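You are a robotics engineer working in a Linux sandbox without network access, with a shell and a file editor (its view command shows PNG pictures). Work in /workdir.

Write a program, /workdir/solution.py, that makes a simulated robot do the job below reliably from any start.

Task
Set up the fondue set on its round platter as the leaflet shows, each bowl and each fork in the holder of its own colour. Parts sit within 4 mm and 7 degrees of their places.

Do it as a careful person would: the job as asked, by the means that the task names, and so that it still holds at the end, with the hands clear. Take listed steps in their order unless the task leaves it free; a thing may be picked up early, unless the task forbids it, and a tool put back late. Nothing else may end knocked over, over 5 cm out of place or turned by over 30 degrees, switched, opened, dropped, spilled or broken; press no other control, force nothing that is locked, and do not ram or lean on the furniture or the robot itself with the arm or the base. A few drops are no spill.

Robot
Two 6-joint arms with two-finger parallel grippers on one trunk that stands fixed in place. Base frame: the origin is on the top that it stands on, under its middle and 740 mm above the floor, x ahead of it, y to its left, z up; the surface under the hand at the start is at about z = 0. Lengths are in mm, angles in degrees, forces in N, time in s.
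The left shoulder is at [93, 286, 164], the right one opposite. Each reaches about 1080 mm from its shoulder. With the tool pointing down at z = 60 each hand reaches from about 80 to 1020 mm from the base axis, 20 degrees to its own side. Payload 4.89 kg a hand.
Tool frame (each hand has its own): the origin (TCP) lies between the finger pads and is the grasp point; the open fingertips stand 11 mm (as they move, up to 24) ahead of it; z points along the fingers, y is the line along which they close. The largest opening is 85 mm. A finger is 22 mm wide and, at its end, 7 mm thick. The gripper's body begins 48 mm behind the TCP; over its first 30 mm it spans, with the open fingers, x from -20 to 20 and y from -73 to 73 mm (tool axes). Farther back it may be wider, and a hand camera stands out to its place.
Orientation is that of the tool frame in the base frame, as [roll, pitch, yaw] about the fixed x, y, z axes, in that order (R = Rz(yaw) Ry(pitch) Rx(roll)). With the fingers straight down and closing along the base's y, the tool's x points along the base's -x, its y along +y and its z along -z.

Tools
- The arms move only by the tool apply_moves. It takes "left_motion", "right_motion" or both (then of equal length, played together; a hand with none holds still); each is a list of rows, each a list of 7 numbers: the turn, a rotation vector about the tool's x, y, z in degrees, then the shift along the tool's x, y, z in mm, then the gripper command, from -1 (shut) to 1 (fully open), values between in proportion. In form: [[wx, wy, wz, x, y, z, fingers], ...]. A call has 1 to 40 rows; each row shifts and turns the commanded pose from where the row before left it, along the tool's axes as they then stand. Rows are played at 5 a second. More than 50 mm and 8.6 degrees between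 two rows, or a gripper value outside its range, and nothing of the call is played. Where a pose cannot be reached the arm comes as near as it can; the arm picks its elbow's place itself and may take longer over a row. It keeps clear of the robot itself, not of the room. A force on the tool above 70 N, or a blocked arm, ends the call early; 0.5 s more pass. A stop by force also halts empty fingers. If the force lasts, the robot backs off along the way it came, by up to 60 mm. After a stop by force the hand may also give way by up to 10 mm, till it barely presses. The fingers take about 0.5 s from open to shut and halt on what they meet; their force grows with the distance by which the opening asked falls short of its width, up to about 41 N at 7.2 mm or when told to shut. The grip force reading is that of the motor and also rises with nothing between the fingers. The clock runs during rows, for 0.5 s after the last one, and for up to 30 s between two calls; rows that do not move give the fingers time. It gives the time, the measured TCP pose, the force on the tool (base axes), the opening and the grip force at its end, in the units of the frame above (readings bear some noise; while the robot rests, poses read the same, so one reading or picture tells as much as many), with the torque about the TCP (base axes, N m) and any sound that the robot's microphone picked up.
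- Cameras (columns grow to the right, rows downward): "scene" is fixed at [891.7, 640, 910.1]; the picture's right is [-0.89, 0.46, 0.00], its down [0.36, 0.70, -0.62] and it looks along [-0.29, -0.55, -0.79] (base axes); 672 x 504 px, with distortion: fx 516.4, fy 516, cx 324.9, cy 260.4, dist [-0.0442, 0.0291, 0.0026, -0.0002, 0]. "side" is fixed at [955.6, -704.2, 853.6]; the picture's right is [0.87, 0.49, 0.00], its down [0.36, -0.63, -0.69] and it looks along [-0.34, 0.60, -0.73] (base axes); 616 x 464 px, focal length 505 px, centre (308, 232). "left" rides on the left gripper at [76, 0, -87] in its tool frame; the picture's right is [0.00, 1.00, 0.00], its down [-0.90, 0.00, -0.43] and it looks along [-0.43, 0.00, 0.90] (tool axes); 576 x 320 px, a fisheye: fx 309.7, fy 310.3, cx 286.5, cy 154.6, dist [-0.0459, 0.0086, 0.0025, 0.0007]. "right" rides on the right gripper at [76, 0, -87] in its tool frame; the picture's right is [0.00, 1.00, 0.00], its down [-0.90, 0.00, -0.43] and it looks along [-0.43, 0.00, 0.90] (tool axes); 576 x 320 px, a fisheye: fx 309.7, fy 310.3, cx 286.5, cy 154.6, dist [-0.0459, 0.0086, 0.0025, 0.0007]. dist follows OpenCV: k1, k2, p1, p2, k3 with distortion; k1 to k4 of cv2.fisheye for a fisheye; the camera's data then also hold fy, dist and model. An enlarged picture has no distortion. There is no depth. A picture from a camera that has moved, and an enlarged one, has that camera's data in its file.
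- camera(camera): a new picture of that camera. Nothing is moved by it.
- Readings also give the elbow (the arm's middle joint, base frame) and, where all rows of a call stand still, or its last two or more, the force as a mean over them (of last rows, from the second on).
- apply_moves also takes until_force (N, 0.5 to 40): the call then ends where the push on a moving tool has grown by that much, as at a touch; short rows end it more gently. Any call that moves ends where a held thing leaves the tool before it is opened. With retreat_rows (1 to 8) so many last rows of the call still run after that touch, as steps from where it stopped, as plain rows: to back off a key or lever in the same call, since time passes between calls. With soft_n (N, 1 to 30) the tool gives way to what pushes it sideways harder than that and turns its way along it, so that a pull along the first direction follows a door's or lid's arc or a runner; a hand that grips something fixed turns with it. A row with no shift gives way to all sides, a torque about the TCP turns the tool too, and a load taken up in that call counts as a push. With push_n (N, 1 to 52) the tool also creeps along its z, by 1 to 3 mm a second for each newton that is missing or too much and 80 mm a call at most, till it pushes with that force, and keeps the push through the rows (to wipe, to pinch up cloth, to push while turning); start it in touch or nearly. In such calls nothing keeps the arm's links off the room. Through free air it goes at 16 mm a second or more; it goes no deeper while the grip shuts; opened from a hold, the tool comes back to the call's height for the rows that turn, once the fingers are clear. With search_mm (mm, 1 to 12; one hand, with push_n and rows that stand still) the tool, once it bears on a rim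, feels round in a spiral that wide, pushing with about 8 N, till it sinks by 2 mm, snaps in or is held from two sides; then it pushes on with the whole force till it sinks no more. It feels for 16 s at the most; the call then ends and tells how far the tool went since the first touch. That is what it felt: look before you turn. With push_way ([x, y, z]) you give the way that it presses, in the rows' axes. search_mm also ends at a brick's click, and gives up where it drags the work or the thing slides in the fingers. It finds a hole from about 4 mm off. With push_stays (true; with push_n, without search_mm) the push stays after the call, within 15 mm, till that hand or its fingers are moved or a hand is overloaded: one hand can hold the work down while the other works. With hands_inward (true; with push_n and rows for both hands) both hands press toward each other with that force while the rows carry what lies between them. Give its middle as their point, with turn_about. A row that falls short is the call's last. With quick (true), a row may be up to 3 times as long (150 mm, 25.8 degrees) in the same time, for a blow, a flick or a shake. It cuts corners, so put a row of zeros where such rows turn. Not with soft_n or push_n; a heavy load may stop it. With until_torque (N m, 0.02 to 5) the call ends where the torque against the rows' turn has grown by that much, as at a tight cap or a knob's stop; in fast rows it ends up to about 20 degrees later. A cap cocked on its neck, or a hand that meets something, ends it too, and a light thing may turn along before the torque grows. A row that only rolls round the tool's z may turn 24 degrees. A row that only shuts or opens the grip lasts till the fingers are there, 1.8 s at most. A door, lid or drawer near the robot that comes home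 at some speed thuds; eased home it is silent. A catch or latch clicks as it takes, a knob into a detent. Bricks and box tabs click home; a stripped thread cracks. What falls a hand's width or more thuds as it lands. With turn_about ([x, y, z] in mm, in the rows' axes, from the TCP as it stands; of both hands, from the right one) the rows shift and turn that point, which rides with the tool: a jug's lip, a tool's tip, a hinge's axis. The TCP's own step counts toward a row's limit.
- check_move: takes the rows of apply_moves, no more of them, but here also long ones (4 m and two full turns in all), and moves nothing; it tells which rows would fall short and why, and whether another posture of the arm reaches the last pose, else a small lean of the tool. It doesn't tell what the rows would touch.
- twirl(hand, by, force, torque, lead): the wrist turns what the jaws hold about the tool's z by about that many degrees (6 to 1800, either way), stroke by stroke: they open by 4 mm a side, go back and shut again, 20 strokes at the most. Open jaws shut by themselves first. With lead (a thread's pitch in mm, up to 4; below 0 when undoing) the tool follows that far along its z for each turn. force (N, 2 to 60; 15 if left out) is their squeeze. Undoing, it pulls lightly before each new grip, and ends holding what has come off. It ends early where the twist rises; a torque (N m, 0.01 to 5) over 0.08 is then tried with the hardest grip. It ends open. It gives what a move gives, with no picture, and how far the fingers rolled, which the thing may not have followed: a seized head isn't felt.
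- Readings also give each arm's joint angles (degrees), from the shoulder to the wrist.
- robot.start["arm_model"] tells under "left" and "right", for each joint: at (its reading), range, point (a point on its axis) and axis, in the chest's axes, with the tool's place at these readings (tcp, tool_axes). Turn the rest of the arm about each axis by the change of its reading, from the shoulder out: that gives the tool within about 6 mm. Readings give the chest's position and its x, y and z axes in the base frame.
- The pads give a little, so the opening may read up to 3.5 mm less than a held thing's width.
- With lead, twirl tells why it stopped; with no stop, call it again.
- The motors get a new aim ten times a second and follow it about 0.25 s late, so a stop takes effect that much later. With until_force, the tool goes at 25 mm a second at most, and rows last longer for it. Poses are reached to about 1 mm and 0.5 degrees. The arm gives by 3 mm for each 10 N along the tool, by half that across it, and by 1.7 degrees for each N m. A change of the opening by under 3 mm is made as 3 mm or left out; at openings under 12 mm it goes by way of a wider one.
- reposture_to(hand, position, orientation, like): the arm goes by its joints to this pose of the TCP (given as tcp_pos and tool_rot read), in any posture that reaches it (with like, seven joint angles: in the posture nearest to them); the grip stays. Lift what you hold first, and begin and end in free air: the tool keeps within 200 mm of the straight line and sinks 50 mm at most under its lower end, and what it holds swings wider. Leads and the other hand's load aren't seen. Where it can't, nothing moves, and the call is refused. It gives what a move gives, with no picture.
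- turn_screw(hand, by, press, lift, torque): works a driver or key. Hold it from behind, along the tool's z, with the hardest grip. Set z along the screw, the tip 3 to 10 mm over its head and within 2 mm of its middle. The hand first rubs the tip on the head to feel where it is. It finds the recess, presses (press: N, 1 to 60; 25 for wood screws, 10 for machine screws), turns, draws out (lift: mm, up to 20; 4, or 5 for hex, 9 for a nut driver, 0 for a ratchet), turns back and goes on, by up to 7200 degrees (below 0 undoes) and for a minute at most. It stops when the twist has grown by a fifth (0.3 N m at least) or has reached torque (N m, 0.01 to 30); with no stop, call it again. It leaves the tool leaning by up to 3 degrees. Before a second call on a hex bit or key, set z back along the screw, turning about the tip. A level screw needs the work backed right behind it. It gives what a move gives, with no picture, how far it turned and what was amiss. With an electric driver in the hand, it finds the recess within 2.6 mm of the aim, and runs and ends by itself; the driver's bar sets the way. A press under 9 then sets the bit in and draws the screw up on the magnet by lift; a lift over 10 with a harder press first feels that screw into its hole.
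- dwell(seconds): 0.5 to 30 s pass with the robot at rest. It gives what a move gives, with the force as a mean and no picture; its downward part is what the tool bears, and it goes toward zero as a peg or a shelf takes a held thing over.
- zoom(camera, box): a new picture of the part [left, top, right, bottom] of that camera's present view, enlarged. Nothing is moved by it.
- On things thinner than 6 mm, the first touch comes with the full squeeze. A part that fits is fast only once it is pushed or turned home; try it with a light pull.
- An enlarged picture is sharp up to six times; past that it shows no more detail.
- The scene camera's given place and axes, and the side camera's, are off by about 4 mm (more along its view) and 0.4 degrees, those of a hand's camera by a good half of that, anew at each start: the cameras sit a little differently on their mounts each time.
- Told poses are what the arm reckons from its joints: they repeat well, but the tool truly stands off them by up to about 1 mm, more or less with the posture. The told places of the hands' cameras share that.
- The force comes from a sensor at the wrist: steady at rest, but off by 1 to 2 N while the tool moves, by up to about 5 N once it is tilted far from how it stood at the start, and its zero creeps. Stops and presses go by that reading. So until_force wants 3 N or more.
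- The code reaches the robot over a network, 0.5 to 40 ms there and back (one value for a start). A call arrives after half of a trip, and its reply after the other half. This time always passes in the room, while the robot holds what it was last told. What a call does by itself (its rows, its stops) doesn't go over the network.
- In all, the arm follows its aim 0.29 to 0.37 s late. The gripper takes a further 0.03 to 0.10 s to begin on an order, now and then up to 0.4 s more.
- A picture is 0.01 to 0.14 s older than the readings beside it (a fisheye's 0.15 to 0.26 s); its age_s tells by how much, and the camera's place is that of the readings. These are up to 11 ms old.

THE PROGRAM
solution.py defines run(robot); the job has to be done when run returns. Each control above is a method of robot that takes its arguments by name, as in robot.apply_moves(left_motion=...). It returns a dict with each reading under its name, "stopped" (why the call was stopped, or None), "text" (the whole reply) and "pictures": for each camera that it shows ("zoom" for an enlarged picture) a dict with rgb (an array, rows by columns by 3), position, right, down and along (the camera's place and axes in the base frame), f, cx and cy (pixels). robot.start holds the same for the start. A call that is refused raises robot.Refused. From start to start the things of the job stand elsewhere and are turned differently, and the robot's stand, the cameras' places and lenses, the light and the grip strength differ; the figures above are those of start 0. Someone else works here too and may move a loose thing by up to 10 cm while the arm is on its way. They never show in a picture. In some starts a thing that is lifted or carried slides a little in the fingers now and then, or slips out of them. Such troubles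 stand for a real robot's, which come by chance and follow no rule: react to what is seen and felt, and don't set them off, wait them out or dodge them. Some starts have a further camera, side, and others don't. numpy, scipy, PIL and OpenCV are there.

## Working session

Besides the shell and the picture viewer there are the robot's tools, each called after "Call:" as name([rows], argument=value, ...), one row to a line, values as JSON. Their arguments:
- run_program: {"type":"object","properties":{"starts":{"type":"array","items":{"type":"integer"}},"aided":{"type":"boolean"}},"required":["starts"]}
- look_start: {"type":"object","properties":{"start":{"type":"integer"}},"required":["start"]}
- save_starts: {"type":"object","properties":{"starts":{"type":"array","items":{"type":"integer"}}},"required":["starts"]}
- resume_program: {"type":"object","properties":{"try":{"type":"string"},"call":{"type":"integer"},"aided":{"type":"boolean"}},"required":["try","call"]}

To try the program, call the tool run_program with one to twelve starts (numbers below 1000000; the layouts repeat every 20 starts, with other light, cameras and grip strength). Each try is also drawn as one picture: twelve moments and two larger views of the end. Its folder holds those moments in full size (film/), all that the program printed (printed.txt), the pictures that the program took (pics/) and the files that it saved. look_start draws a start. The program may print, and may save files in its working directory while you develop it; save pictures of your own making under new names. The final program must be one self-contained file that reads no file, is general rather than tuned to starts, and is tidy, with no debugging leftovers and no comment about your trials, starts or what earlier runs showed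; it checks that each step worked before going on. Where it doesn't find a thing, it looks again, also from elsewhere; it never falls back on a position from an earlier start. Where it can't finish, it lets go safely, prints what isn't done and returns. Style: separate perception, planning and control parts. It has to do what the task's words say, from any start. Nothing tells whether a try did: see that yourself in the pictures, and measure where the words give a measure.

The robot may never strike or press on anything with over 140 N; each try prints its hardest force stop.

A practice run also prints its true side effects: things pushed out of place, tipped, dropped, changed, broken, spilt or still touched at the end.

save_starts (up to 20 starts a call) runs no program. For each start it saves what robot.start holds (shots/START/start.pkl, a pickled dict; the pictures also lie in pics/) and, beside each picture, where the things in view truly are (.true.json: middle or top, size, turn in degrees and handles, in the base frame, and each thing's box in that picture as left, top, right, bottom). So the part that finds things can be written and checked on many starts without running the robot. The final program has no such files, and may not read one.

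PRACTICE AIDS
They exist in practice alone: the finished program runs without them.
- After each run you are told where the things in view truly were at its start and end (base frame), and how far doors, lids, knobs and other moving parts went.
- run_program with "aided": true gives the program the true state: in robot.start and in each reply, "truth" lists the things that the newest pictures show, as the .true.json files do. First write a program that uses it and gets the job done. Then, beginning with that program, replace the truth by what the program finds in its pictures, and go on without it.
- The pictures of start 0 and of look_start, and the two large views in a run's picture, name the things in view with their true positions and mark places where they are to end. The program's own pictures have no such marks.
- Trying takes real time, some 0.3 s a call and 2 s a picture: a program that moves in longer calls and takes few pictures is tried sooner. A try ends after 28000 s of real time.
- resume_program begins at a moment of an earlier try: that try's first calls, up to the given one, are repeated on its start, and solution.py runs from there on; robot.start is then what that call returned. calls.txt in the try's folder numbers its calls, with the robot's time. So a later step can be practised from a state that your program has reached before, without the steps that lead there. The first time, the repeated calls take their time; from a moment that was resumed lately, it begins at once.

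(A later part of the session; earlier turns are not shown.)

```bash
cd /workdir && ls && wc -l src/* && cat src/1_geometry.py
```

```text
build.py
dev
mont.py
pics
runs
shots
solution.py
src
start0
tr.py
v
   97 src/1_geometry.py
  271 src/2_shapes.py
  491 src/3_perception.py
  241 src/4_planning.py
  130 src/5_scene.py
  113 src/6_control.py
  419 src/7_job.py
 1762 total
"""Sets up a fondue set on its platter with two arms and their hand cameras.

Sections: geometry, shapes, perception, planning, control, the job.
Lengths are in mm, angles in degrees, forces in N; a pose is a 4 x 4 matrix.
"""
from collections import Counter
from contextlib import contextmanager, suppress
from copy import copy
from dataclasses import dataclass, field
from functools import cached_property, lru_cache
from itertools import cycle, islice, product

import cv2
import numpy as np
from numpy.linalg import inv, norm
from scipy.optimize import least_squares, linear_sum_assignment
from scipy.spatial.transform import Rotation


# =============================================================================
# Geometry
# =============================================================================

def frame(position=(0, 0, 0), axes=np.eye(3)):
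    pose = np.eye(4)
    pose[:3, :3], pose[:3, 3] = axes, position
    return pose


def shift(x=0.0, y=0.0, z=0.0):
    return frame((x, y, z))


def turn(x=0.0, y=0.0, z=0.0):
    return frame(axes=Rotation.from_rotvec([x, y, z], degrees=True).as_matrix())


def polar(radius, angle, z=0.0):
    """The pose at this radius and angle, with its x axis pointing outward."""
    return turn(z=angle) @ shift(radius, 0, z)


def carry(pose, points):
    return np.asarray(points, float) @ pose[:3, :3].T + pose[:3, 3]


def nudged(pose, steps, pivot):
    """The poses reached by each row of steps: a shift, and a turn about the pivot."""
    steps = np.atleast_2d(steps)
    turns = Rotation.from_rotvec(steps[:, 3:], degrees=True).as_matrix()
    poses = np.tile(np.eye(4), (len(steps), 1, 1))
    poses[:, :3, :3] = turns @ pose[:3, :3]
    poses[:, :3, 3] = pivot + steps[:, :3] + turns @ (pose[:3, 3] - pivot)
    return poses


def rotation_vector(pose):
    return Rotation.from_matrix(pose[:3, :3]).as_rotvec(degrees=True)


def wrap(angle, period=360.0):
    return (angle + period / 2) % period - period / 2


def heading(pose):
    """The turn about the vertical, read from the pose's y axis."""
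    return np.degrees(np.arctan2(-pose[0, 1], pose[1, 1]))


def tilt(pose):
    return np.degrees(np.arccos(np.clip(pose[2, 2], -1, 1)))


def upright(pose, z):
    """The same place and heading, standing level at height z."""
    return shift(pose[0, 3], pose[1, 3], z) @ turn(z=heading(pose))


def apart(first, second):
    """The horizontal distance between two poses."""
    return norm(first[:2, 3] - second[:2, 3])


def segment(start, end, spacing):
    count = max(2, int(norm(np.subtract(end, start)) / spacing) + 1)
    return np.linspace(start, end, count)


def revolve(radius, z, spacing, least=1):
    count = max(least, int(2 * np.pi * radius / spacing))
    angle = np.linspace(0, 2 * np.pi, count, endpoint=False)
    return np.stack([radius * np.cos(angle), radius * np.sin(angle), np.full(count, z)], 1)


DOWN = turn(y=180)
```

```bash
cd /workdir && cat src/2_*.py
```

```text
# =============================================================================
# Shapes: the parts of the set and the robot's hand
# =============================================================================

class Solid:
    """A body turned about its z axis, with the edges that a camera can see on it.

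    section: its outline in (r, z); rims: visible circles (r, z); walls: stretches
    (r0, z0, r1, z1) that show a silhouette; lines: straight edges of attachments.
    A plain body shows no contrast against itself, so only its contour counts.
    """
    CELL = 0.25

    def __init__(self, section, rims=(), walls=(), lines=(), plain=False):
        self.section = np.array(section, float)
        self.rims, self.walls, self.lines, self.plain = rims, walls, lines, plain
        self.radius, self.height = self.section.max(0)

    @cached_property
    def _filled(self):
        cells = np.round(self.section / self.CELL).astype(np.int32) + [0, 4]
        filled = cv2.fillPoly(np.zeros(cells.max(0)[::-1] + 5, np.uint8), [cells], 1)
        return cv2.erode(filled, np.ones((5, 5), np.uint8)).astype(bool)

    @cached_property
    def skin(self):
        """Points that cover the whole surface."""
        corners = zip(self.section, np.roll(self.section, -1, 0))
        rings = [revolve(r, z, 1.5) for a, b in corners for r, z in segment(a, b, 1.5)]
        return np.concatenate(rings + [segment(a, b, 1.5) for a, b in self.lines])

    def edges(self, eye):
        """Edge points and their directions, for a camera at eye."""
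        points, ways = [np.zeros((0, 3))], [np.zeros((0, 3))]
        for r, z in self.rims:
            ring = revolve(r, z, 2.2 * np.sqrt(r / 7), 16)
            points.append(ring)
            ways.append(np.cross([0, 0, 1 / r], ring))
        lines = list(self.lines)
        for (r0, z0, r1, z1), side in product(self.walls, (-1, 1)):
            reach = (r0 + (r1 - r0) * (eye[2] - z0) / (z1 - z0)) / (norm(eye[:2]) + 1e-6)
            if abs(reach) < 0.9:
                angle = np.arctan2(eye[1], eye[0]) + side * np.arccos(reach)
                c, s = np.cos(angle), np.sin(angle)
                lines.append(((r0 * c, r0 * s, z0), (r1 * c, r1 * s, z1)))
        for start, end in lines:
            way = np.subtract(end, start)
            points.append(segment(start, end, max(3.5, norm(way) / 24)))
            ways.append(np.tile(way / norm(way), (len(points[-1]), 1)))
        return np.concatenate(points), np.concatenate(ways)

    def blocks(self, points, eye, behind=False):
        """Whether the body lies between each point and the eye (or behind the point)."""
        rays = eye - points
        rays /= norm(rays, axis=1, keepdims=True)
        offset = [0, 0, self.height / 2] - points
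        along = (offset * rays).sum(1)
        room = self.radius ** 2 + self.height ** 2 / 4 - (offset ** 2).sum(1) + along ** 2
        near = np.flatnonzero(room > 0)
        t = along[near, None] + np.sqrt(room[near, None]) * np.linspace(-1, 1, 90)
        probes = points[near, None] + t[..., None] * rays[near, None]
        rows, columns = self._filled.shape
        r = np.minimum(np.hypot(probes[..., 0], probes[..., 1]) / self.CELL + 0.5, columns - 1)
        z = np.clip(probes[..., 2] / self.CELL + 4.5, 0, rows - 1)
        blocked = np.zeros(len(points), bool)
        blocked[near] = (self._filled[z.astype(int), r.astype(int)] & (behind | (t > 0))).any(1)
        return blocked


def tube(inner, outer, height, top_face, walls=False):
    section = [(inner, 0), (outer, 0), (outer, height), (top_face[0], height),
               (inner, height - top_face[0] + inner)]
    return Solid(section, [(r, height) for r in top_face],
                 [(outer, 5, outer, height - 3)] if walls else ())


def post(radius, height):
    return Solid([(0, 0), (radius, 0), (radius, height), (0, height)])


def alone(solid):
    """A model is a list of solids with their poses; this one has a single solid."""
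    return [(solid, np.eye(4))]


def placed(model, pose):
    return [(solid, pose @ at) for solid, at in model]


PLATTER_TOP, PLATTER_RADIUS, MAT_TOP = 22.0, 150.0, 12.0
RING_PLACES = [polar(118, 180 + 72 * k, PLATTER_TOP) for k in range(5)]
TUBE_PLACES = [polar(126, 72 * k, PLATTER_TOP) for k in range(5)]
SOCKET_PLACES = [polar(68, 180 + 120 * k, PLATTER_TOP) for k in range(3)]
BOWL_RING = tube(24.5, 28.6, 6, (26.3, 28.4))
FORK_TUBE = tube(5.75, 10.5, 60, (7.3, 10.0), walls=True)
SOCKET = tube(4.3, 9.5, 12, (5.3, 8.9))
PLATTER = (alone(Solid([(0, 0), (150, 0), (150, 22), (0, 22)], [(149.5, 22)]))
           + [(tube(28.5, 32.6, 6, (30.3, 32.4)), shift(z=PLATTER_TOP))]
           + [(BOWL_RING, at) for at in RING_PLACES]
           + [(FORK_TUBE, at) for at in TUBE_PLACES]
           + [(SOCKET, at) for at in SOCKET_PLACES])

CUP = alone(Solid([(0, 0), (28, 0), (28, 34), (26.6, 34), (25, 32.4), (25, 4), (0, 4)],
                  [(28, 33.8), (25, 33.5), (28, 0.8)], [(28, 3, 28, 31)]))
TIN = alone(Solid([(0, 0), (23, 0), (23, 21), (0, 21)],
                  [(21, 21), (22.7, 20.5), (23, 1)], [(23, 3, 23, 18)]))
CROWN = alone(Solid([(13, 0), (24, 0), (24, 6), (29, 6), (29, 16), (13, 16)],
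                    [(28.6, 15.9), (13.5, 15.9), (28.8, 6.2)]))
LEG = alone(Solid([(0, 0), (4, 0), (4, 11), (7, 11), (7, 81), (4, 81), (4, 92), (0, 92)],
                  [(4, 1), (7, 11.3), (7, 80.7), (4, 91)], [(7, 13, 7, 79), (4, 83, 4, 90)],
                  plain=True))
SPOKE = [((57, 4.5, 3), (37, 4.5, 3)), ((57, -4.5, 3), (37, -4.5, 3))]
EYE = Solid([(4.7, 0), (10.5, 0), (10.5, 9), (4.7, 9)],
            [(10.5, 8.7), (10.5, 0.3), (4.7, 8), (4.7, 1)], plain=True)
TRIVET = (alone(Solid([(59, 0), (74, 0), (74, 9), (61, 9), (59, 7)],
                      [(73.8, 8.5), (73.7, 0.3), (59, 6.5), (59, 0.8)], plain=True,
                      lines=[carry(turn(z=120 * k), line) for k in range(3) for line in SPOKE]))
          + [(EYE, polar(68, 180 + 120 * k)) for k in range(3)])
BOWL = alone(Solid([(0, 0), (23.3, 0), (23.3, 8), (27.9, 20), (27.9, 35), (24.9, 35),
                    (24.9, 20), (20, 4), (0, 4)],
                   [(27.9, 35), (24.9, 35), (23.2, 0.8)], [(27.9, 21, 27.9, 33)]))
HANDLE = [((76, 17.5, 57), (90, 17.5, 57)), ((76, -17.5, 57), (90, -17.5, 57)),
          ((92, -15, 57), (92, 15, 57))]
PAN = alone(Solid([(0, 0), (57, 0), (57, 8), (74, 35), (74, 72), (70.2, 72), (70.2, 35),
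                   (53, 5), (0, 5)], [(74.1, 71.8), (70.25, 71.8)],
                  lines=[carry(turn(z=side), line) for side in (90, 270) for line in HANDLE]))
GUARD = alone(Solid([(65, 0), (68.5, 0), (68.5, 6), (76.6, 6), (76.6, 7.7), (40, 9), (40, 24.2),
                     (37.4, 24.2), (37.2, 5.4), (65, 7)], [(39.9, 23.6), (37.5, 24.1), (37.15, 5.4), (76.6, 7.4)]))
TINE = [((0, 3.9, 0), (0, 3.9, 23)), ((0, 2.5, 0), (0, 2.5, 22)), ((0, 3.9, 23), (0, 2, 30)),
        ((-0.7, 2.5, 0), (-0.7, 3.9, 0))]
FORK = alone(Solid([(0, 30), (2, 30), (2, 135), (4, 135), (6.2, 146), (6.2, 187), (6.45, 187), (6.45, 213),
                    (4.5, 215), (0, 215)], [(4, 135), (6.45, 187), (6.2, 213.5)],
                   [(2.05, 34, 2.05, 132), (4, 135, 6.2, 146), (6.2, 147, 6.2, 184), (6.45, 188, 6.45, 212)],
                   [np.multiply(line, (1, side, 1)) for side in (-1, 1) for line in TINE]))
CAP = alone(Solid([(0, 187), (6.45, 187), (6.45, 213), (4.5, 215), (0, 215)],
                  [(6.45, 187), (6.2, 213.5)], [(6.45, 188, 6.45, 212)], plain=True))

LEAFLET_CORNERS = np.array([(0, -212, 1), (0, 212, 1), (-147, 212, 264), (-147, -212, 264)], float)
LEAFLET = alone(Solid([(0, 0), (1, 0), (1, 1)],
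                      lines=list(zip(LEAFLET_CORNERS, np.roll(LEAFLET_CORNERS, -1, 0)))))


def leaflet_points(pose, spacing):
    a, b, c, d = carry(pose, LEAFLET_CORNERS)
    return np.concatenate([segment(*ends, spacing) for ends in zip(segment(a, d, spacing), segment(b, c, spacing))])


@dataclass(frozen=True)
class Kind:
    """What a sort of part looks like, and how it is held and seated.

    paint: rings (colour, r, z) on it, None standing for the part's own colour;
    width: what the fingers close on; tips: the height on it that they reach down to;
    depth: how far it enters its holder while it is held; play: its room there to each side;
    fall: how far it sinks on when it is let go; rims: radii of the circles on its top;
    period: its symmetry (0 if round); wall: the radius of the wall that the fingers pinch
    (0 if they go across it); spots: the angles at which it may be held; firm: whether its
    holder can bear being felt over for the hole.
    For rods only: stand: what it stands in at first; bar: the stretch (z0, z1) that has its
    colour; waist: the height at which it is taken when it lies; lean: how far it is leant
    against its holder before it is let go.
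    """
    model: list
    paint: list
    width: float
    tips: float
    depth: float
    play: float
    fall: float = 0.0
    rims: tuple = ()
    period: float = 0.0
    wall: float = 0.0
    spots: tuple = tuple(range(0, 360, 15))
    firm: bool = False
    stand: Solid = None
    bar: tuple = ()
    waist: float = 0.0
    lean: float = 0.0

    @property
    def radius(self):
        return self.model[0][0].radius

    @property
    def height(self):
        return self.model[0][0].height

    @property
    def hull(self):
        """Points spread thinly over its surface."""
        return np.vstack([carry(at, solid.skin[::7]) for solid, at in self.model])

    def shown(self, pose):
        """The model of a loose part in this pose: an upright rod's foot is hidden in its stand."""
        return self.model + alone(self.stand) if self.stand and tilt(pose) < 20 else self.model

    def poses_alike(self, pose):
        """The poses that look the same, apart from turns about its axis: a leg's two ends are alike."""
        return [pose, pose @ shift(z=self.height) @ turn(x=180)] if self.model is LEG else [pose]

    @property
    def clearance(self):
        """How far the hand rises from its grip to hover clear of the part."""
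        return self.height - self.tips + 20 + 0.5 * self.radius


KINDS = {
    "cup": Kind(CUP, [("grey", 16, 34), ("grey", 26.5, 34)], 56, 11, 6, 0.6, rims=(28, 25), firm=True),
    "tin": Kind(TIN, [("sky", 8, 21), ("sky", 17, 21)], 46, 11, 10, 1.5, fall=20, rims=(22,)),
    "crown": Kind(CROWN, [("gold", 16, 16), ("gold", 26, 16)], 58, 6.5, 6, 0.5, rims=(28.5, 13.5),
                  firm=True),
    "leg": Kind(LEG, [("dark", 2, z) for z in (25, 45, 65, 80)], 14, 42, 11, 0.5,
                stand=post(11, 12), bar=(11, 81), waist=22),
    "trivet": Kind(TRIVET, [("dark", 63, 9), ("dark", 70, 9)], 15, 1.5, 11, 0.6, rims=(74, 59),
                   period=120, wall=66.5, spots=tuple(range(30, 360, 60))),
    "bowl": Kind(BOWL, [(None, 26.4, 35)], 55, 16, 6, 1.0, rims=(27.9, 24.9)),
    "pan": Kind(PAN, [("orange", 72, 72)], 4, 38, 5, 1.4, rims=(74, 70.2), period=180, wall=72.1,
                spots=tuple(side + angle for side in (0, 180) for angle in range(-45, 46, 15))),
    "guard": Kind(GUARD, [("grey", 50, 10), ("grey", 68, 10)], 3, 11.5, 7, 1.3, rims=(38.7, 76.5), wall=38.7),
    "fork": Kind(FORK, [(None, 2, 195), (None, 2, 208)], 13, 172, 60, 1.5,
                 stand=post(11, 70), bar=(187, 215), waist=151, lean=3.2),
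}

COLOURS = ("red", "yellow", "green", "blue", "purple")
# Each shade: hue and its half width, the range of saturation, the range of brightness against white.
YELLOW = (53, 14, 0.33, 9, 0.4, 9)
PAINTS = {
    "red": [(2, 11, 0.33, 9, 0.25, 9)],
    "yellow": [YELLOW],
    "green": [(118, 42, 0.17, 9, 0.15, 9)],
    "blue": [(230, 18, 0.2, 9, 0.15, 9)],
    "purple": [(288, 30, 0.16, 9, 0.15, 9)],
    "sky": [(205, 14, 0.35, 9, 0.4, 9)],
    "gold": [(39, 13, 0.62, 9, 0.2, 9), YELLOW],
    "orange": [(14, 10, 0.48, 9, 0.4, 9)],
    "grey": [(0, 360, -1, 0.36, 0.25, 9)],
    "dark": [(0, 360, -1, 0.4, -1, 0.48), (0, 360, -1, 9, -1, 0.24)],
}

WIDEST = 85.0
CAMERA_PLACE = np.array([76.0, 0.0, -87.0])
CAMERA_PITCH = 25.45


def finger_reach(opening):
    """How far the fingertips stand ahead of the TCP."""
    return np.sqrt(57 ** 2 - (opening / 2 - 5.5) ** 2) - 32.4


def hand_boxes(opening):
    """The hand as boxes (low corner, high corner) in the tool frame; fingers first."""
    tip, pad = finger_reach(opening), opening / 2
    finger = [((-11, pad, tip - 38), (11, pad + 7.5, tip)),
              ((-8, pad, tip - 45), (8, pad + 14, tip - 6)),
              ((-15, pad, tip - 60), (15, pad + 22, tip - 36)),
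              ((-15, pad, tip - 62), (15, pad + 31, tip - 43)),
              ((-20, 0, -100), (20, 62 + opening / 6, -48))]
    mirrored = [((a[0], -b[1], a[2]), (b[0], -a[1], b[2])) for a, b in finger]
    body = [((-40, -40, -150), (40, 40, -72)), ((-58, -25, -130), (0, 25, -78)),
            ((40, -25, -135), (102, 25, -78))]
    return np.array(finger + mirrored + body, float)


def hand_blocks(points, eye, opening):
    """Whether the fingers lie between each point and the eye (all in the tool frame)."""
    boxes = hand_boxes(opening)[:10] + np.array([-0.8, 0.8])[:, None]
    t = (boxes - eye) / (points - eye + 1e-9)[:, None, None]
    enter, leave = t.min(2).max(2), t.max(2).min(2)
    return ((enter < leave) & (enter < 1) & (leave > 0)).any(1)
```

```bash
cd /workdir && cat src/3_*.py
```

```text
# =============================================================================
# Perception: pictures, and fitting the shapes to them
# =============================================================================

def edge_field(image):
    """Thin edge ridges as (cos, sin) of twice their normal's angle, of strength 0 to 1."""
    across, along = (cv2.Sobel(image, cv2.CV_32F, *order) / 8 for order in ((1, 0), (0, 1)))
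    xx, yy, xy = (across * across).sum(2), (along * along).sum(2), (across * along).sum(2)
    peak = cv2.dilate(np.sqrt(xx + yy), np.ones((3, 3), np.uint8)) + 1e-3
    weight = np.sqrt(xx + yy) / (peak ** 2 * (peak + 6))
    return np.dstack([(xx - yy) * weight, 2 * xy * weight])


def sample(image, pixels):
    """The image at an array of (column, row) pixels; zero outside it."""
    grid = np.asarray(pixels, np.float32).reshape(-1, pixels.shape[-2], 2)
    values = cv2.remap(image, grid, None, cv2.INTER_LINEAR, borderMode=cv2.BORDER_CONSTANT)
    return values.reshape(pixels.shape[:-1] + image.shape[2:])


def camera_pose(picture):
    u, _, vt = np.linalg.svd(np.array([picture[k] for k in ("right", "down", "along")], float).T)
    return frame(picture["position"], u @ vt)


class View:
    """An undistorted picture, with the poses of its camera and of the hand that carries it."""

    def __init__(self, picture, tool, mount, opening=None, white=(200, 200, 200)):
        self.image = cv2.GaussianBlur(np.asarray(picture["rgb"], np.float32), (0, 0), 0.9)
        self.size = np.array(self.image.shape[1::-1])
        self.focal = float(picture["f"])
        self.centre = np.array([picture["cx"], picture["cy"]], float) - 0.5
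        self.tool, self.mount, self.opening, self.white = tool, mount, opening, white
        self._fields, self._paints = {}, {}

    def seen_from(self, axes):
        """The same view with its poses given in another frame."""
        twin = copy(self)
        twin.tool = inv(axes) @ self.tool
        return twin

    @property
    def camera(self):
        return self.tool @ self.mount

    @property
    def eye(self):
        return self.camera[:3, 3]

    def project(self, points):
        local = carry(inv(self.camera), points)
        return local[..., :2] / np.maximum(local[..., 2:], 1e-3) * self.focal + self.centre

    def scale(self, point):
        """Pixels for each mm at this point."""
        return self.focal / max(carry(inv(self.camera), point)[2], 30)

    def shows(self, points):
        """Whether each point is inside the picture and not behind the fingers."""
        pixels = self.project(points)
        inside = ((pixels > 3) & (pixels < self.size - 4)).all(-1)
        if self.opening is None:
            return inside
        return inside & ~hand_blocks(carry(inv(self.tool), points), self.mount[:3, 3], self.opening)

    @cached_property
    def free(self):
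        """A mask of the pixels that show the table rather than the fingers."""
        grid = np.stack(np.meshgrid(*(np.arange(2, n, 5) for n in self.size)), -1)
        rays = np.dstack([(grid - self.centre) / self.focal, np.ones(grid.shape[:2])])
        far = carry(self.mount, 300 * rays.reshape(-1, 3))
        hidden = hand_blocks(far, self.mount[:3, 3], self.opening).reshape(grid.shape[:2])
        hidden = cv2.dilate(hidden.astype(np.float32), np.ones((3, 3), np.uint8))
        return 1 - cv2.resize(hidden, tuple(self.size))

    def edges_at(self, pixels, blur):
        """The edge field at these pixels, widened to about blur pixels."""
        level = max(0, round(2 * np.log2(blur)))
        width, cell = 2 ** (level / 2), 2 ** max(0, (level - 1) // 2)
        if level not in self._fields:
            edges = edge_field(self.image)
            if level:
                edges = cv2.GaussianBlur(edges, (0, 0), np.sqrt(width ** 2 - 1))[::cell, ::cell] * width
                edges /= np.maximum(1, norm(edges, axis=2, keepdims=True))
            self._fields[level] = np.int16(edges * 10000)
        return sample(self._fields[level], pixels / np.float32(cell)) * np.float32(1e-4)

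    def paint(self, name):
        """How much each pixel has this colour, from 0 to 1."""
        if name not in self._paints:
            hue, saturation, value = cv2.split(cv2.cvtColor(self.image / np.float32(self.white), cv2.COLOR_RGB2HSV))
            shades = [np.min([(width - np.abs(wrap(hue - centre))) / 50, saturation - pale, vivid - saturation,
                              value - dim, bright - value], axis=0)
                      for centre, width, pale, vivid, dim, bright in PAINTS[name]]
            self._paints[name] = np.uint8(255 * np.clip(10 * np.max(shades, axis=0) + 0.5, 0, 1))
        return self._paints[name] / np.float32(255)


def white_of(views):
    """The colour that grey things have in these views."""
    pixels = np.concatenate([view.image[::6, ::6][view.free[::6, ::6] > 0.99] for view in views])
    pixels = pixels[(pixels.max(1) < 245) & (pixels.max(1) > np.percentile(pixels.max(1), 40))]
    saturation = np.ptp(pixels, axis=1) / pixels.max(1)
    low, high = np.percentile(saturation, [3, 20])
    return np.median(pixels[(saturation >= low) & (saturation <= high)], axis=0)


def painted(views, rings, pose):
    """The share of these rings (colour, r, z) that the views show in their colour."""
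    shares = [np.zeros(1)]
    for view, (colour, r, z) in product(views, rings):
        points = carry(pose, revolve(r, z, r / 4))
        shares.append(sample(view.paint(colour), view.project(points))[view.shows(points)])
    return float(np.concatenate(shares).mean())


class Outline:
    """The edges of a model that one view shows: points, and normals in the picture."""

    def __init__(self, view, model, pose, others=()):
        self.view = view
        solids, points, ways, plain = placed(model, pose), [], [], []
        for solid, at in solids:
            edge, way = solid.edges(carry(inv(at), view.eye))
            points.append(carry(at, edge))
            ways.append(way @ at[:3, :3].T)
            plain.append(np.full(len(edge), solid.plain))
        points, ways, plain = map(np.concatenate, (points, ways, plain))
        seen = view.shows(points)
        points, ways, plain = points[seen], ways[seen], plain[seen]
        for index, (solid, at) in enumerate(solids + list(others)):
            behind = plain & (solid.plain and index < len(solids))
            local, eye = carry(inv(at), points), carry(inv(at), view.eye)
            seen = np.ones(len(points), bool)
            seen[behind] = ~solid.blocks(local[behind], eye, behind=True)
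            seen[~behind] = ~solid.blocks(local[~behind], eye)
            points, ways, plain = points[seen], ways[seen], plain[seen]
        self.points = carry(inv(pose), points)
        way = view.project(points + 0.1 * ways) - view.project(points)
        self.normals = way[:, ::-1] * [1, -1] / (norm(way, axis=1, keepdims=True) + 1e-9)
        self.scale = view.scale(points.mean(0)) if len(points) else 1.0

    def pixels(self, poses, every=1):
        local = (inv(self.view.camera) @ poses)[:, :3].astype(np.float32)
        local = local[..., :3] @ self.points[::every].T.astype(np.float32) + local[..., 3:]
        pixels = local[:, :2] * (np.float32(self.view.focal) / np.maximum(local[:, 2:], 1))
        return pixels.transpose(0, 2, 1) + self.view.centre.astype(np.float32)

    def match(self, poses, blur, most=120):
        """How well edges run under the outline in each pose: about 0 (none) to 1."""
        every = 1 + len(self.points) // most
        found = self.view.edges_at(self.pixels(poses, every), blur * self.scale)
        x, y = self.normals[::every].T
        wanted = np.stack([x * x - y * y, 2 * x * y], 1).astype(np.float32)
        return found.reshape(len(poses), -1) @ wanted.ravel() / len(x)

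    def slopes(self, pose, pivot):
        """How far each point moves along its normal for a unit step of the pose."""
        pixels = self.pixels(nudged(pose, 0.5 * np.vstack([np.eye(6), -np.eye(6)]), pivot))
        return ((pixels[:6] - pixels[6:]) * self.normals).sum(2).T / self.scale

    def misses(self, pose, gate):
        """The distance from each point to the nearest edge along its normal, and its weight."""
        reach = max(gate * self.scale, 1.2)
        steps = np.arange(-np.ceil(reach) - 1, np.ceil(reach) + 1.1, 0.5)
        probes = self.pixels(pose[None])[0][:, None] + steps[:, None] * self.normals[:, None]
        colours = sample(self.view.image, probes)
        change, steps = norm(colours[:, 2:] - colours[:, :-2], axis=2), steps[2:-2]
        before, here, after = change[:, :-2], change[:, 1:-1], change[:, 2:]
        merit = ((here >= after) & (here > before)) * np.sqrt(here) * np.exp(-(steps / reach) ** 2)
        best = np.arange(len(probes)), merit.argmax(1)
        before, here, after = before[best], here[best], after[best]
        finer = 0.25 * (before - after) / np.minimum(before - 2 * here + after, -1e-6)
        weight = (merit[best] > 0) * here ** 2 / (here ** 2 + 16)
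        return (steps[best[1]] + np.clip(finer, -0.5, 0.5)) / self.scale, weight


@dataclass
class Fit:
    pose: np.ndarray
    score: float = 0.0
    scores: list = field(default_factory=list)
    paint: float = 0.0

    @property
    def merit(self):
        return self.score + 0.6 * self.paint


def outlines(views, model, pose, others):
    found = [Outline(view, model, pose, others) for view in views]
    return [outline for outline in found if len(outline.points) >= 15]


def rate(views, model, pose, others=(), blur=0.4):
    """How well the views bear out the model in this pose."""
    seen = outlines(views, model, pose, others)
    scores = [float(outline.match(pose[None], blur, 1000)[0]) for outline in seen]
    weights = [len(outline.points) for outline in seen]
    return Fit(pose, np.average(scores, weights=weights) if seen else 0.0, scores)


def search(seen, pose, pivot, spread, count):
    """The step within the spread that matches best, by sampling from coarse to fine."""
    random = np.random.default_rng(0)
    weights = np.array([len(outline.points) for outline in seen], float)
    slopes = np.vstack([outline.slopes(pose, pivot) for outline in seen])
    stiffness = slopes.T @ slopes / len(slopes)
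    steps = random.uniform(-1, 1, (count, 6)) * spread
    steps[:count // 4] *= random.uniform(0, 1, (count // 4, 1))
    pixel = 1 / max(outline.scale for outline in seen)
    coarse = np.clip(np.sqrt(np.diag(stiffness) @ spread ** 2) / 8, 0.8, 6.0)
    for blur in np.geomspace(max(coarse, pixel), max(0.35, 0.7 * pixel), 7):
        poses = nudged(pose, steps, pivot)
        scores = weights @ [outline.match(poses, blur) for outline in seen] / weights.sum()
        order = np.argsort(0.02 * ((steps / spread) ** 2).sum(1) - scores)
        best = steps[order[:40]]
        scatter = inv(stiffness / (0.5 * blur) ** 2 + np.diag(9 / spread ** 2))
        noise = random.standard_normal((1200, 6)) @ np.linalg.cholesky(scatter).T
        steps = np.vstack([best, np.clip(np.repeat(best, 30, 0) + noise, -spread, spread)])
    return best[0]


def fit(views, model, pose, spread, others=(), pivot=(0, 0, 0), axes=np.eye(4), count=5000):
    """Finds the model near the pose.

    spread: how far it may be shifted along and turned about the three axes (those
    of the frame axes); pivot: the model's point about which it turns.
    """
    spread = np.maximum(np.array(spread, float), 1e-3)
    moved = [view.seen_from(axes) for view in views]
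    start, others = inv(axes) @ pose, placed(others, inv(axes))
    pivot = carry(start, pivot)
    seen = outlines(moved, model, start, others)
    if not seen:
        return Fit(pose)
    step = search(seen, start, pivot, spread, count)
    for gates in ((0.9, 0.7), (0.6, 0.5, 0.5)):
        seen = outlines(moved, model, nudged(start, step, pivot)[0], others)
        for gate in gates:
            now = nudged(start, step, pivot)[0]
            stiffness, pull = np.diag(9 / spread ** 2), -9 * step / spread ** 2
            for outline in seen:
                slopes = outline.slopes(now, pivot + step[:3])
                miss, weight = outline.misses(now, gate)
                noise = 0.3 + 0.7 / outline.scale
                weight = weight / (1 + (miss / (0.5 * gate + 0.3 / outline.scale)) ** 2) / noise ** 2
                stiffness = stiffness + slopes.T @ (slopes * weight[:, None])
                pull = pull + slopes.T @ (weight * miss)
            step = step + np.linalg.solve(stiffness, pull)
    found = rate(moved, model, nudged(start, step, pivot)[0], others)
    return Fit(axes @ found.pose, found.score, found.scores)


class Overview:
    """A stretch of the table as several views from above show it, laid onto level planes."""
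    CELL = 1.25

    def __init__(self, views, low=(230, -620), high=(820, 620)):
        self.views, self.low = views, np.array(low, float)
        self.size = tuple(int(n) for n in np.subtract(high, low) / self.CELL)
        self._edges = {}

    def _merge(self, images, z, treat=lambda layer: layer):
        """The sum of the images laid onto the plane at z, and how many show each place."""
        plane = np.array([[self.CELL, 0, self.low[0]], [0, self.CELL, self.low[1]], [0, 0, z], [0, 0, 1]])
        total = count = 0
        for view, image in zip(self.views, images):
            lens = np.array([[view.focal, 0, view.centre[0]], [0, view.focal, view.centre[1]], [0, 0, 1]])
            layer, free = (cv2.warpPerspective(each, lens @ inv(view.camera)[:3] @ plane, self.size,
                                               flags=cv2.INTER_LINEAR | cv2.WARP_INVERSE_MAP)
                           for each in (image, view.free))
            free = cv2.erode(free, np.ones((5, 5), np.uint8))
            total, count = total + np.atleast_3d(treat(layer)) * free[..., None], count + free
        return total, count

    def _ring(self, radii, slack):
        half = int((max(radii) + 2 * slack) / self.CELL) + 1
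        x, y = np.meshgrid(*[np.arange(-half, half + 1, dtype=np.float32) * self.CELL] * 2)
        r = np.hypot(x, y) + 1e-3
        ring = sum(np.exp(-0.5 * ((r - radius) / slack) ** 2) / radius for radius in radii)
        return ring / ring.sum(), x / r, y / r

    @staticmethod
    def _filter(image, kernel):
        return cv2.filter2D(image, -1, kernel, borderType=cv2.BORDER_CONSTANT)

    def rims(self, radii, z, slack=2.0):
        """For each place, how well edges match circles of these radii round it at height z."""
        if z not in self._edges:
            self._edges = dict(list(self._edges.items())[-1:])
            self._edges[z] = self._merge([view.image for view in self.views], z, edge_field)
        edges, count = self._edges[z]
        ring, x, y = self._ring(radii, slack)
        votes = self._filter(edges[..., 0], ring * (x * x - y * y)) + self._filter(edges[..., 1], ring * 2 * x * y)
        return votes / np.maximum(self._filter(count, ring), 1.3)

    def paint(self, rings, support):
        """For each place, how well colours match these rings (colour, r, z) round it."""
        votes = 0
        for colour, r, z in rings:
            total, count = self._merge([view.paint(colour) for view in self.views], support + z)
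            ring = self._ring([r], 1.2)[0]
            votes = votes + self._filter(total[..., 0], ring) / np.maximum(self._filter(count, ring), 1.3)
        return votes / len(rings)

    def bars(self, colour, length, z):
        """For each place, how well it is the middle of a narrow bar of this colour, lying at height z."""
        total, count = self._merge([view.paint(colour) for view in self.views], z)
        shares = total[..., 0] / np.maximum(count, 1.3)
        half = int((length / 2 + 16) / self.CELL)
        x, y = np.meshgrid(*[np.arange(-half, half + 1) * self.CELL] * 2)
        votes = []
        for angle in np.radians(np.arange(0, 180, 12)):
            along, across = np.abs([x * np.cos(angle) + y * np.sin(angle), y * np.cos(angle) - x * np.sin(angle)])
            core, flanks = ((along < length / 2) & (np.abs(across - offset) < 3) for offset in (0, 14))
            votes.append(self._filter(shares, core / core.sum() - flanks / flanks.sum()))
        return np.max(votes, axis=0)

    def value(self, votes, points):
        return sample(votes, (points[..., :2] - self.low) / self.CELL)

    def peaks(self, votes, gap):
        """The places of the best votes, best first and at least gap apart."""
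        votes = votes.copy()
        for _ in range(40):
            row, column = np.unravel_index(votes.argmax(), votes.shape)
            if votes[row, column] < 0.15:
                return
            yield self.low + self.CELL * np.array([column, row])
            cv2.circle(votes, (int(column), int(row)), int(gap / self.CELL), 0, -1)


def find_platter(overview):
    """The platter's pose, from its round edge and the pattern of its holders."""
    votes = overview.rims([PLATTER_RADIUS], PLATTER_TOP, 3) + overview.rims([31.3], PLATTER_TOP + 6, 2.5)
    holders = [(overview.rims([27.3], PLATTER_TOP + 6, 2.5), RING_PLACES),
               (overview.rims([7], PLATTER_TOP + 12, 2.5), SOCKET_PLACES)]
    fits = []
    for centre in islice(overview.peaks(votes, 30), 2):
        poses = np.array([shift(*centre) @ turn(z=angle) for angle in range(360)])
        merit = sum(overview.value(rims, (poses[:, None] @ places)[..., 3]).mean(1) for rims, places in holders)
        fits.append(fit(overview.views, PLATTER, poses[merit.argmax()], (8, 8, 0, 0, 0, 4)))
    best = max(fits, key=lambda found: found.score, default=None)
    return best.pose if best and best.score > 0.18 else None


def find_parts(overview, kind, paint, allowed, supports, most=3):
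    """Fits of a part that stands at one of these heights, at the places where the overview suggests it."""
    votes = np.max([overview.paint(paint, z) + (overview.rims(kind.rims, z + kind.height) * 2 if kind.rims else 0)
                    for z in supports], axis=0)
    low, high = min(supports), max(supports)
    model = CAP if kind.model is FORK else kind.model
    leans = (0,) if kind.stand else (0, 35 if kind.radius < 30 else 9)
    rise, spin, pivot = (high - low) / 2 + 4, 10 if kind.period else 0, (0, 0, paint[-1][2])
    fits = []
    for centre in islice(filter(allowed, overview.peaks(votes, 18)), most):
        pose = shift(*centre, (low + high) / 2 + 2)
        if kind.period:
            pose = best_turn(overview.views, kind.model, shift(*centre, high), kind.period)
        found = max((fit(overview.views, model, pose, (7, 7, rise, lean, lean, spin), pivot=pivot) for lean in leans),
                    key=lambda found: found.score - 0.03 * (tilt(found.pose) > 0.1))
        found.paint = painted(overview.views, paint, found.pose)
        fits.append(found)
    return fits


def find_near(views, kind, paint, pose, others):
    """The fit of a part close to this pose."""
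    found = fit(views, kind.model, pose, (6, 6, 8, 10, 10, 5 * bool(kind.period)), others)
    found.paint = painted(views, paint, found.pose)
    return found


def find_lying(overview, kind, paint, allowed, most=3):
    """Fits of a rod that lies on its side."""
    middle, length = np.mean(kind.bar), np.ptp(kind.bar)
    heights = [support + kind.radius for support in (0, MAT_TOP, PLATTER_TOP + 3)]
    layers = [overview.bars(paint[0][0], length, z) for z in heights]
    fits = []
    for centre in islice(filter(allowed, overview.peaks(np.max(layers, axis=0), 25)), most):
        z = heights[np.argmax([overview.value(layer, centre[None]) for layer in layers])]
        poses = [shift(*centre, z) @ turn(z=angle) @ turn(y=90) @ shift(z=-middle) for angle in range(0, 360, 5)]
        pose = max(poses, key=lambda pose: rate(overview.views, kind.model, pose, blur=2.5).score)
        found = fit(overview.views, kind.model, pose, (12, 6, 10, 6, 12, 0), pivot=(0, 0, middle), axes=pose)
        found.paint = painted(overview.views, [(paint[0][0], 2, z) for z in np.linspace(*kind.bar, 6)[1:-1]], found.pose)
        fits.append(found)
    return fits


def close_fit(views, kind, pose, others):
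    """A loose part's pose from close views; one that stands level is set square on its support."""
    pivot, spin = (0, 0, kind.paint[-1][2]), 8 * bool(kind.period)
    lean = 9 if kind.stand else 20 if kind.radius < 30 else 6
    found = fit(views, kind.shown(pose), pose, (8, 8, 8, lean, lean, spin), others, pivot, pose, 9000)
    if tilt(found.pose) > 3 or kind.model is FORK:
        return found
    x, y, z = carry(found.pose, pivot) - pivot
    support = min((0, MAT_TOP + bool(kind.stand), PLATTER_TOP), key=lambda height: abs(height - z))
    z, rise = (support, 0) if abs(support - z) < 2.5 else (z, 2)
    level = shift(x, y, z) @ turn(z=heading(found.pose))
    return fit(views, kind.shown(pose), level, (2, 2, rise, 0, 0, spin / 4), others, pivot, count=500)


def held_pose(views, kind, held):
    """A held part's pose in the tool frame: about as it was, or else slid and turned between the pads."""
    tool, pivot = views[0].tool, carry(inv(held), (0, 0, 12))
    if kind.model is FORK:
        held = inv(tool) @ best_turn(views[:1], FORK, tool @ held, 180, blur=0.7)
    spreads = (((1.5, 3, 1.5, 2, 1, 1.5), (6, 3, 14, 4, 12, 3)) if kind.wall else
               ((1.5, 3, 1.5, 0.5, 3 if kind.stand else 1, 0), (6, 3, 14, 1, 12, 0)))
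    still, slid = (fit(views, kind.model, tool @ held, spread, (), pivot, tool) for spread in spreads)
    trace("  held", *[x for f in (still, slid) for x in (carry(inv(tool) @ f.pose, pivot) - (0, 0, 12), rotation_vector(inv(tool) @ f.pose @ inv(held)), f.score)])
    return inv(tool) @ (slid if slid.score > still.score + 0.04 else still).pose


def seated_fit(view, kind, paint, seat, others):
    """The fit of a part that the view shows in its seat; None if it is not there or sits askew."""
    lean, spin = 8 * (kind.model is FORK), 5 * bool(kind.period)
    pivot = (0, 0, 0 if lean else paint[-1][2])
    seated, free = (fit([view], kind.model, seat, spread, others, pivot)
                    for spread in ((3.5, 3.5, 1, lean, lean, spin), (7, 7, 9, 12, 12, spin)))
    share = painted([view], paint, seated.pose)
    trace("  verify", *[x for f in (seated, free) for x in (pt(inv(seat) @ f.pose), f.score)], share)
    return seated if seated.score > max(0.22, free.score - 0.12) and share > 0.4 else None


def best_turn(views, model, pose, period, blur=2.0):
    """The turn about its own axis at which a part's handles, eyes or tines match best."""
    return max((pose @ turn(z=angle) for angle in np.arange(0, period, 4)),
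               key=lambda turned: rate(views, model, turned, blur=blur).score)


def find_leaflet(views, platter):
    """The leaflet's pose on its stand, looked for between the platter and the robot."""
    guesses = [shift(platter[0, 3] - back, platter[1, 3] + aside)
               for back, aside in product((100, 220), (-300, -150, 0, 150, 300))]
    best = max((fit(views, LEAFLET, guess, (70, 90, 0, 0, 0, 25)) for guess in guesses),
               key=lambda found: found.score * len(found.scores) ** 0.5)
    return best if best.score > 0.2 else None


def holder_colours(views, platter, places, r, z):
    """The colour of the holder at each of these places, each colour being used once."""
    shares = [[painted(views, [(colour, r, z)], platter @ at) for colour in COLOURS] for at in places]
    return [COLOURS[index] for index in linear_sum_assignment(shares, maximize=True)[1]]


def hand_eye(views, platter):
    """Corrects a hand camera's mount so that its views agree on one platter pose."""
    marks = np.array([carry(at, (0, 0, solid.height)) for solid, at in PLATTER[1:]])
    pivot, sightings = platter[:3, 3], []
    for view in views:
        found = fit([view], PLATTER, platter, (10, 10, 7, 1.5, 1.5, 2.5), pivot=(0, 0, 40), count=12000)
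        shown = view.shows(carry(found.pose, marks))
        if found.score > 0.25 and shown.sum() >= 5:
            sightings.append((view, marks[shown], view.project(carry(found.pose, marks[shown]))))
    if len(sightings) < len(views) - 1:
        return None
    told = views[0].mount

    def unpack(x):
        return (told @ nudged(np.eye(4), x[:6], np.zeros(3))[0],
                nudged(platter, [x[6], x[7], 0, 0, 0, x[8]], pivot)[0])

    def errors(x):
        mount, pose = unpack(x)
        misses = [0.1 * x[:6] / [3, 3, 3, 0.5, 0.5, 0.5]]
        for view, points, pixels in sightings:
            view.mount = mount
            misses.append((view.project(carry(pose, points)) - pixels).ravel() / view.scale(pivot))
        return np.concatenate(misses)

    solution = least_squares(errors, np.zeros(9), loss="soft_l1", f_scale=0.3)
    return unpack(solution.x) if np.percentile(np.abs(solution.fun), 90) < 0.8 else None


def finger_offset(views):
    """How far the middle between the open fingers lies off the tool's own, from their mirror symmetry."""
    across = np.arange(36, 58, 0.1)

    def profile(side):
        points = np.array([[(11, side * y, z) for y in across] for z in range(-22, 6, 2)])
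        shades = [sample(view.image, view.project(carry(view.tool, points))) for view in views]
        return np.gradient(np.log(np.mean(shades, axis=(0, 1, 3)) + 10))

    first, second = profile(1), profile(-1)
    likeness = np.correlate(first, second, "full") / (norm(first) * norm(second) + 1e-9)
    return (likeness.argmax() - len(across) + 1) * 0.05 if likeness.max() > 0.6 else 0.0
```

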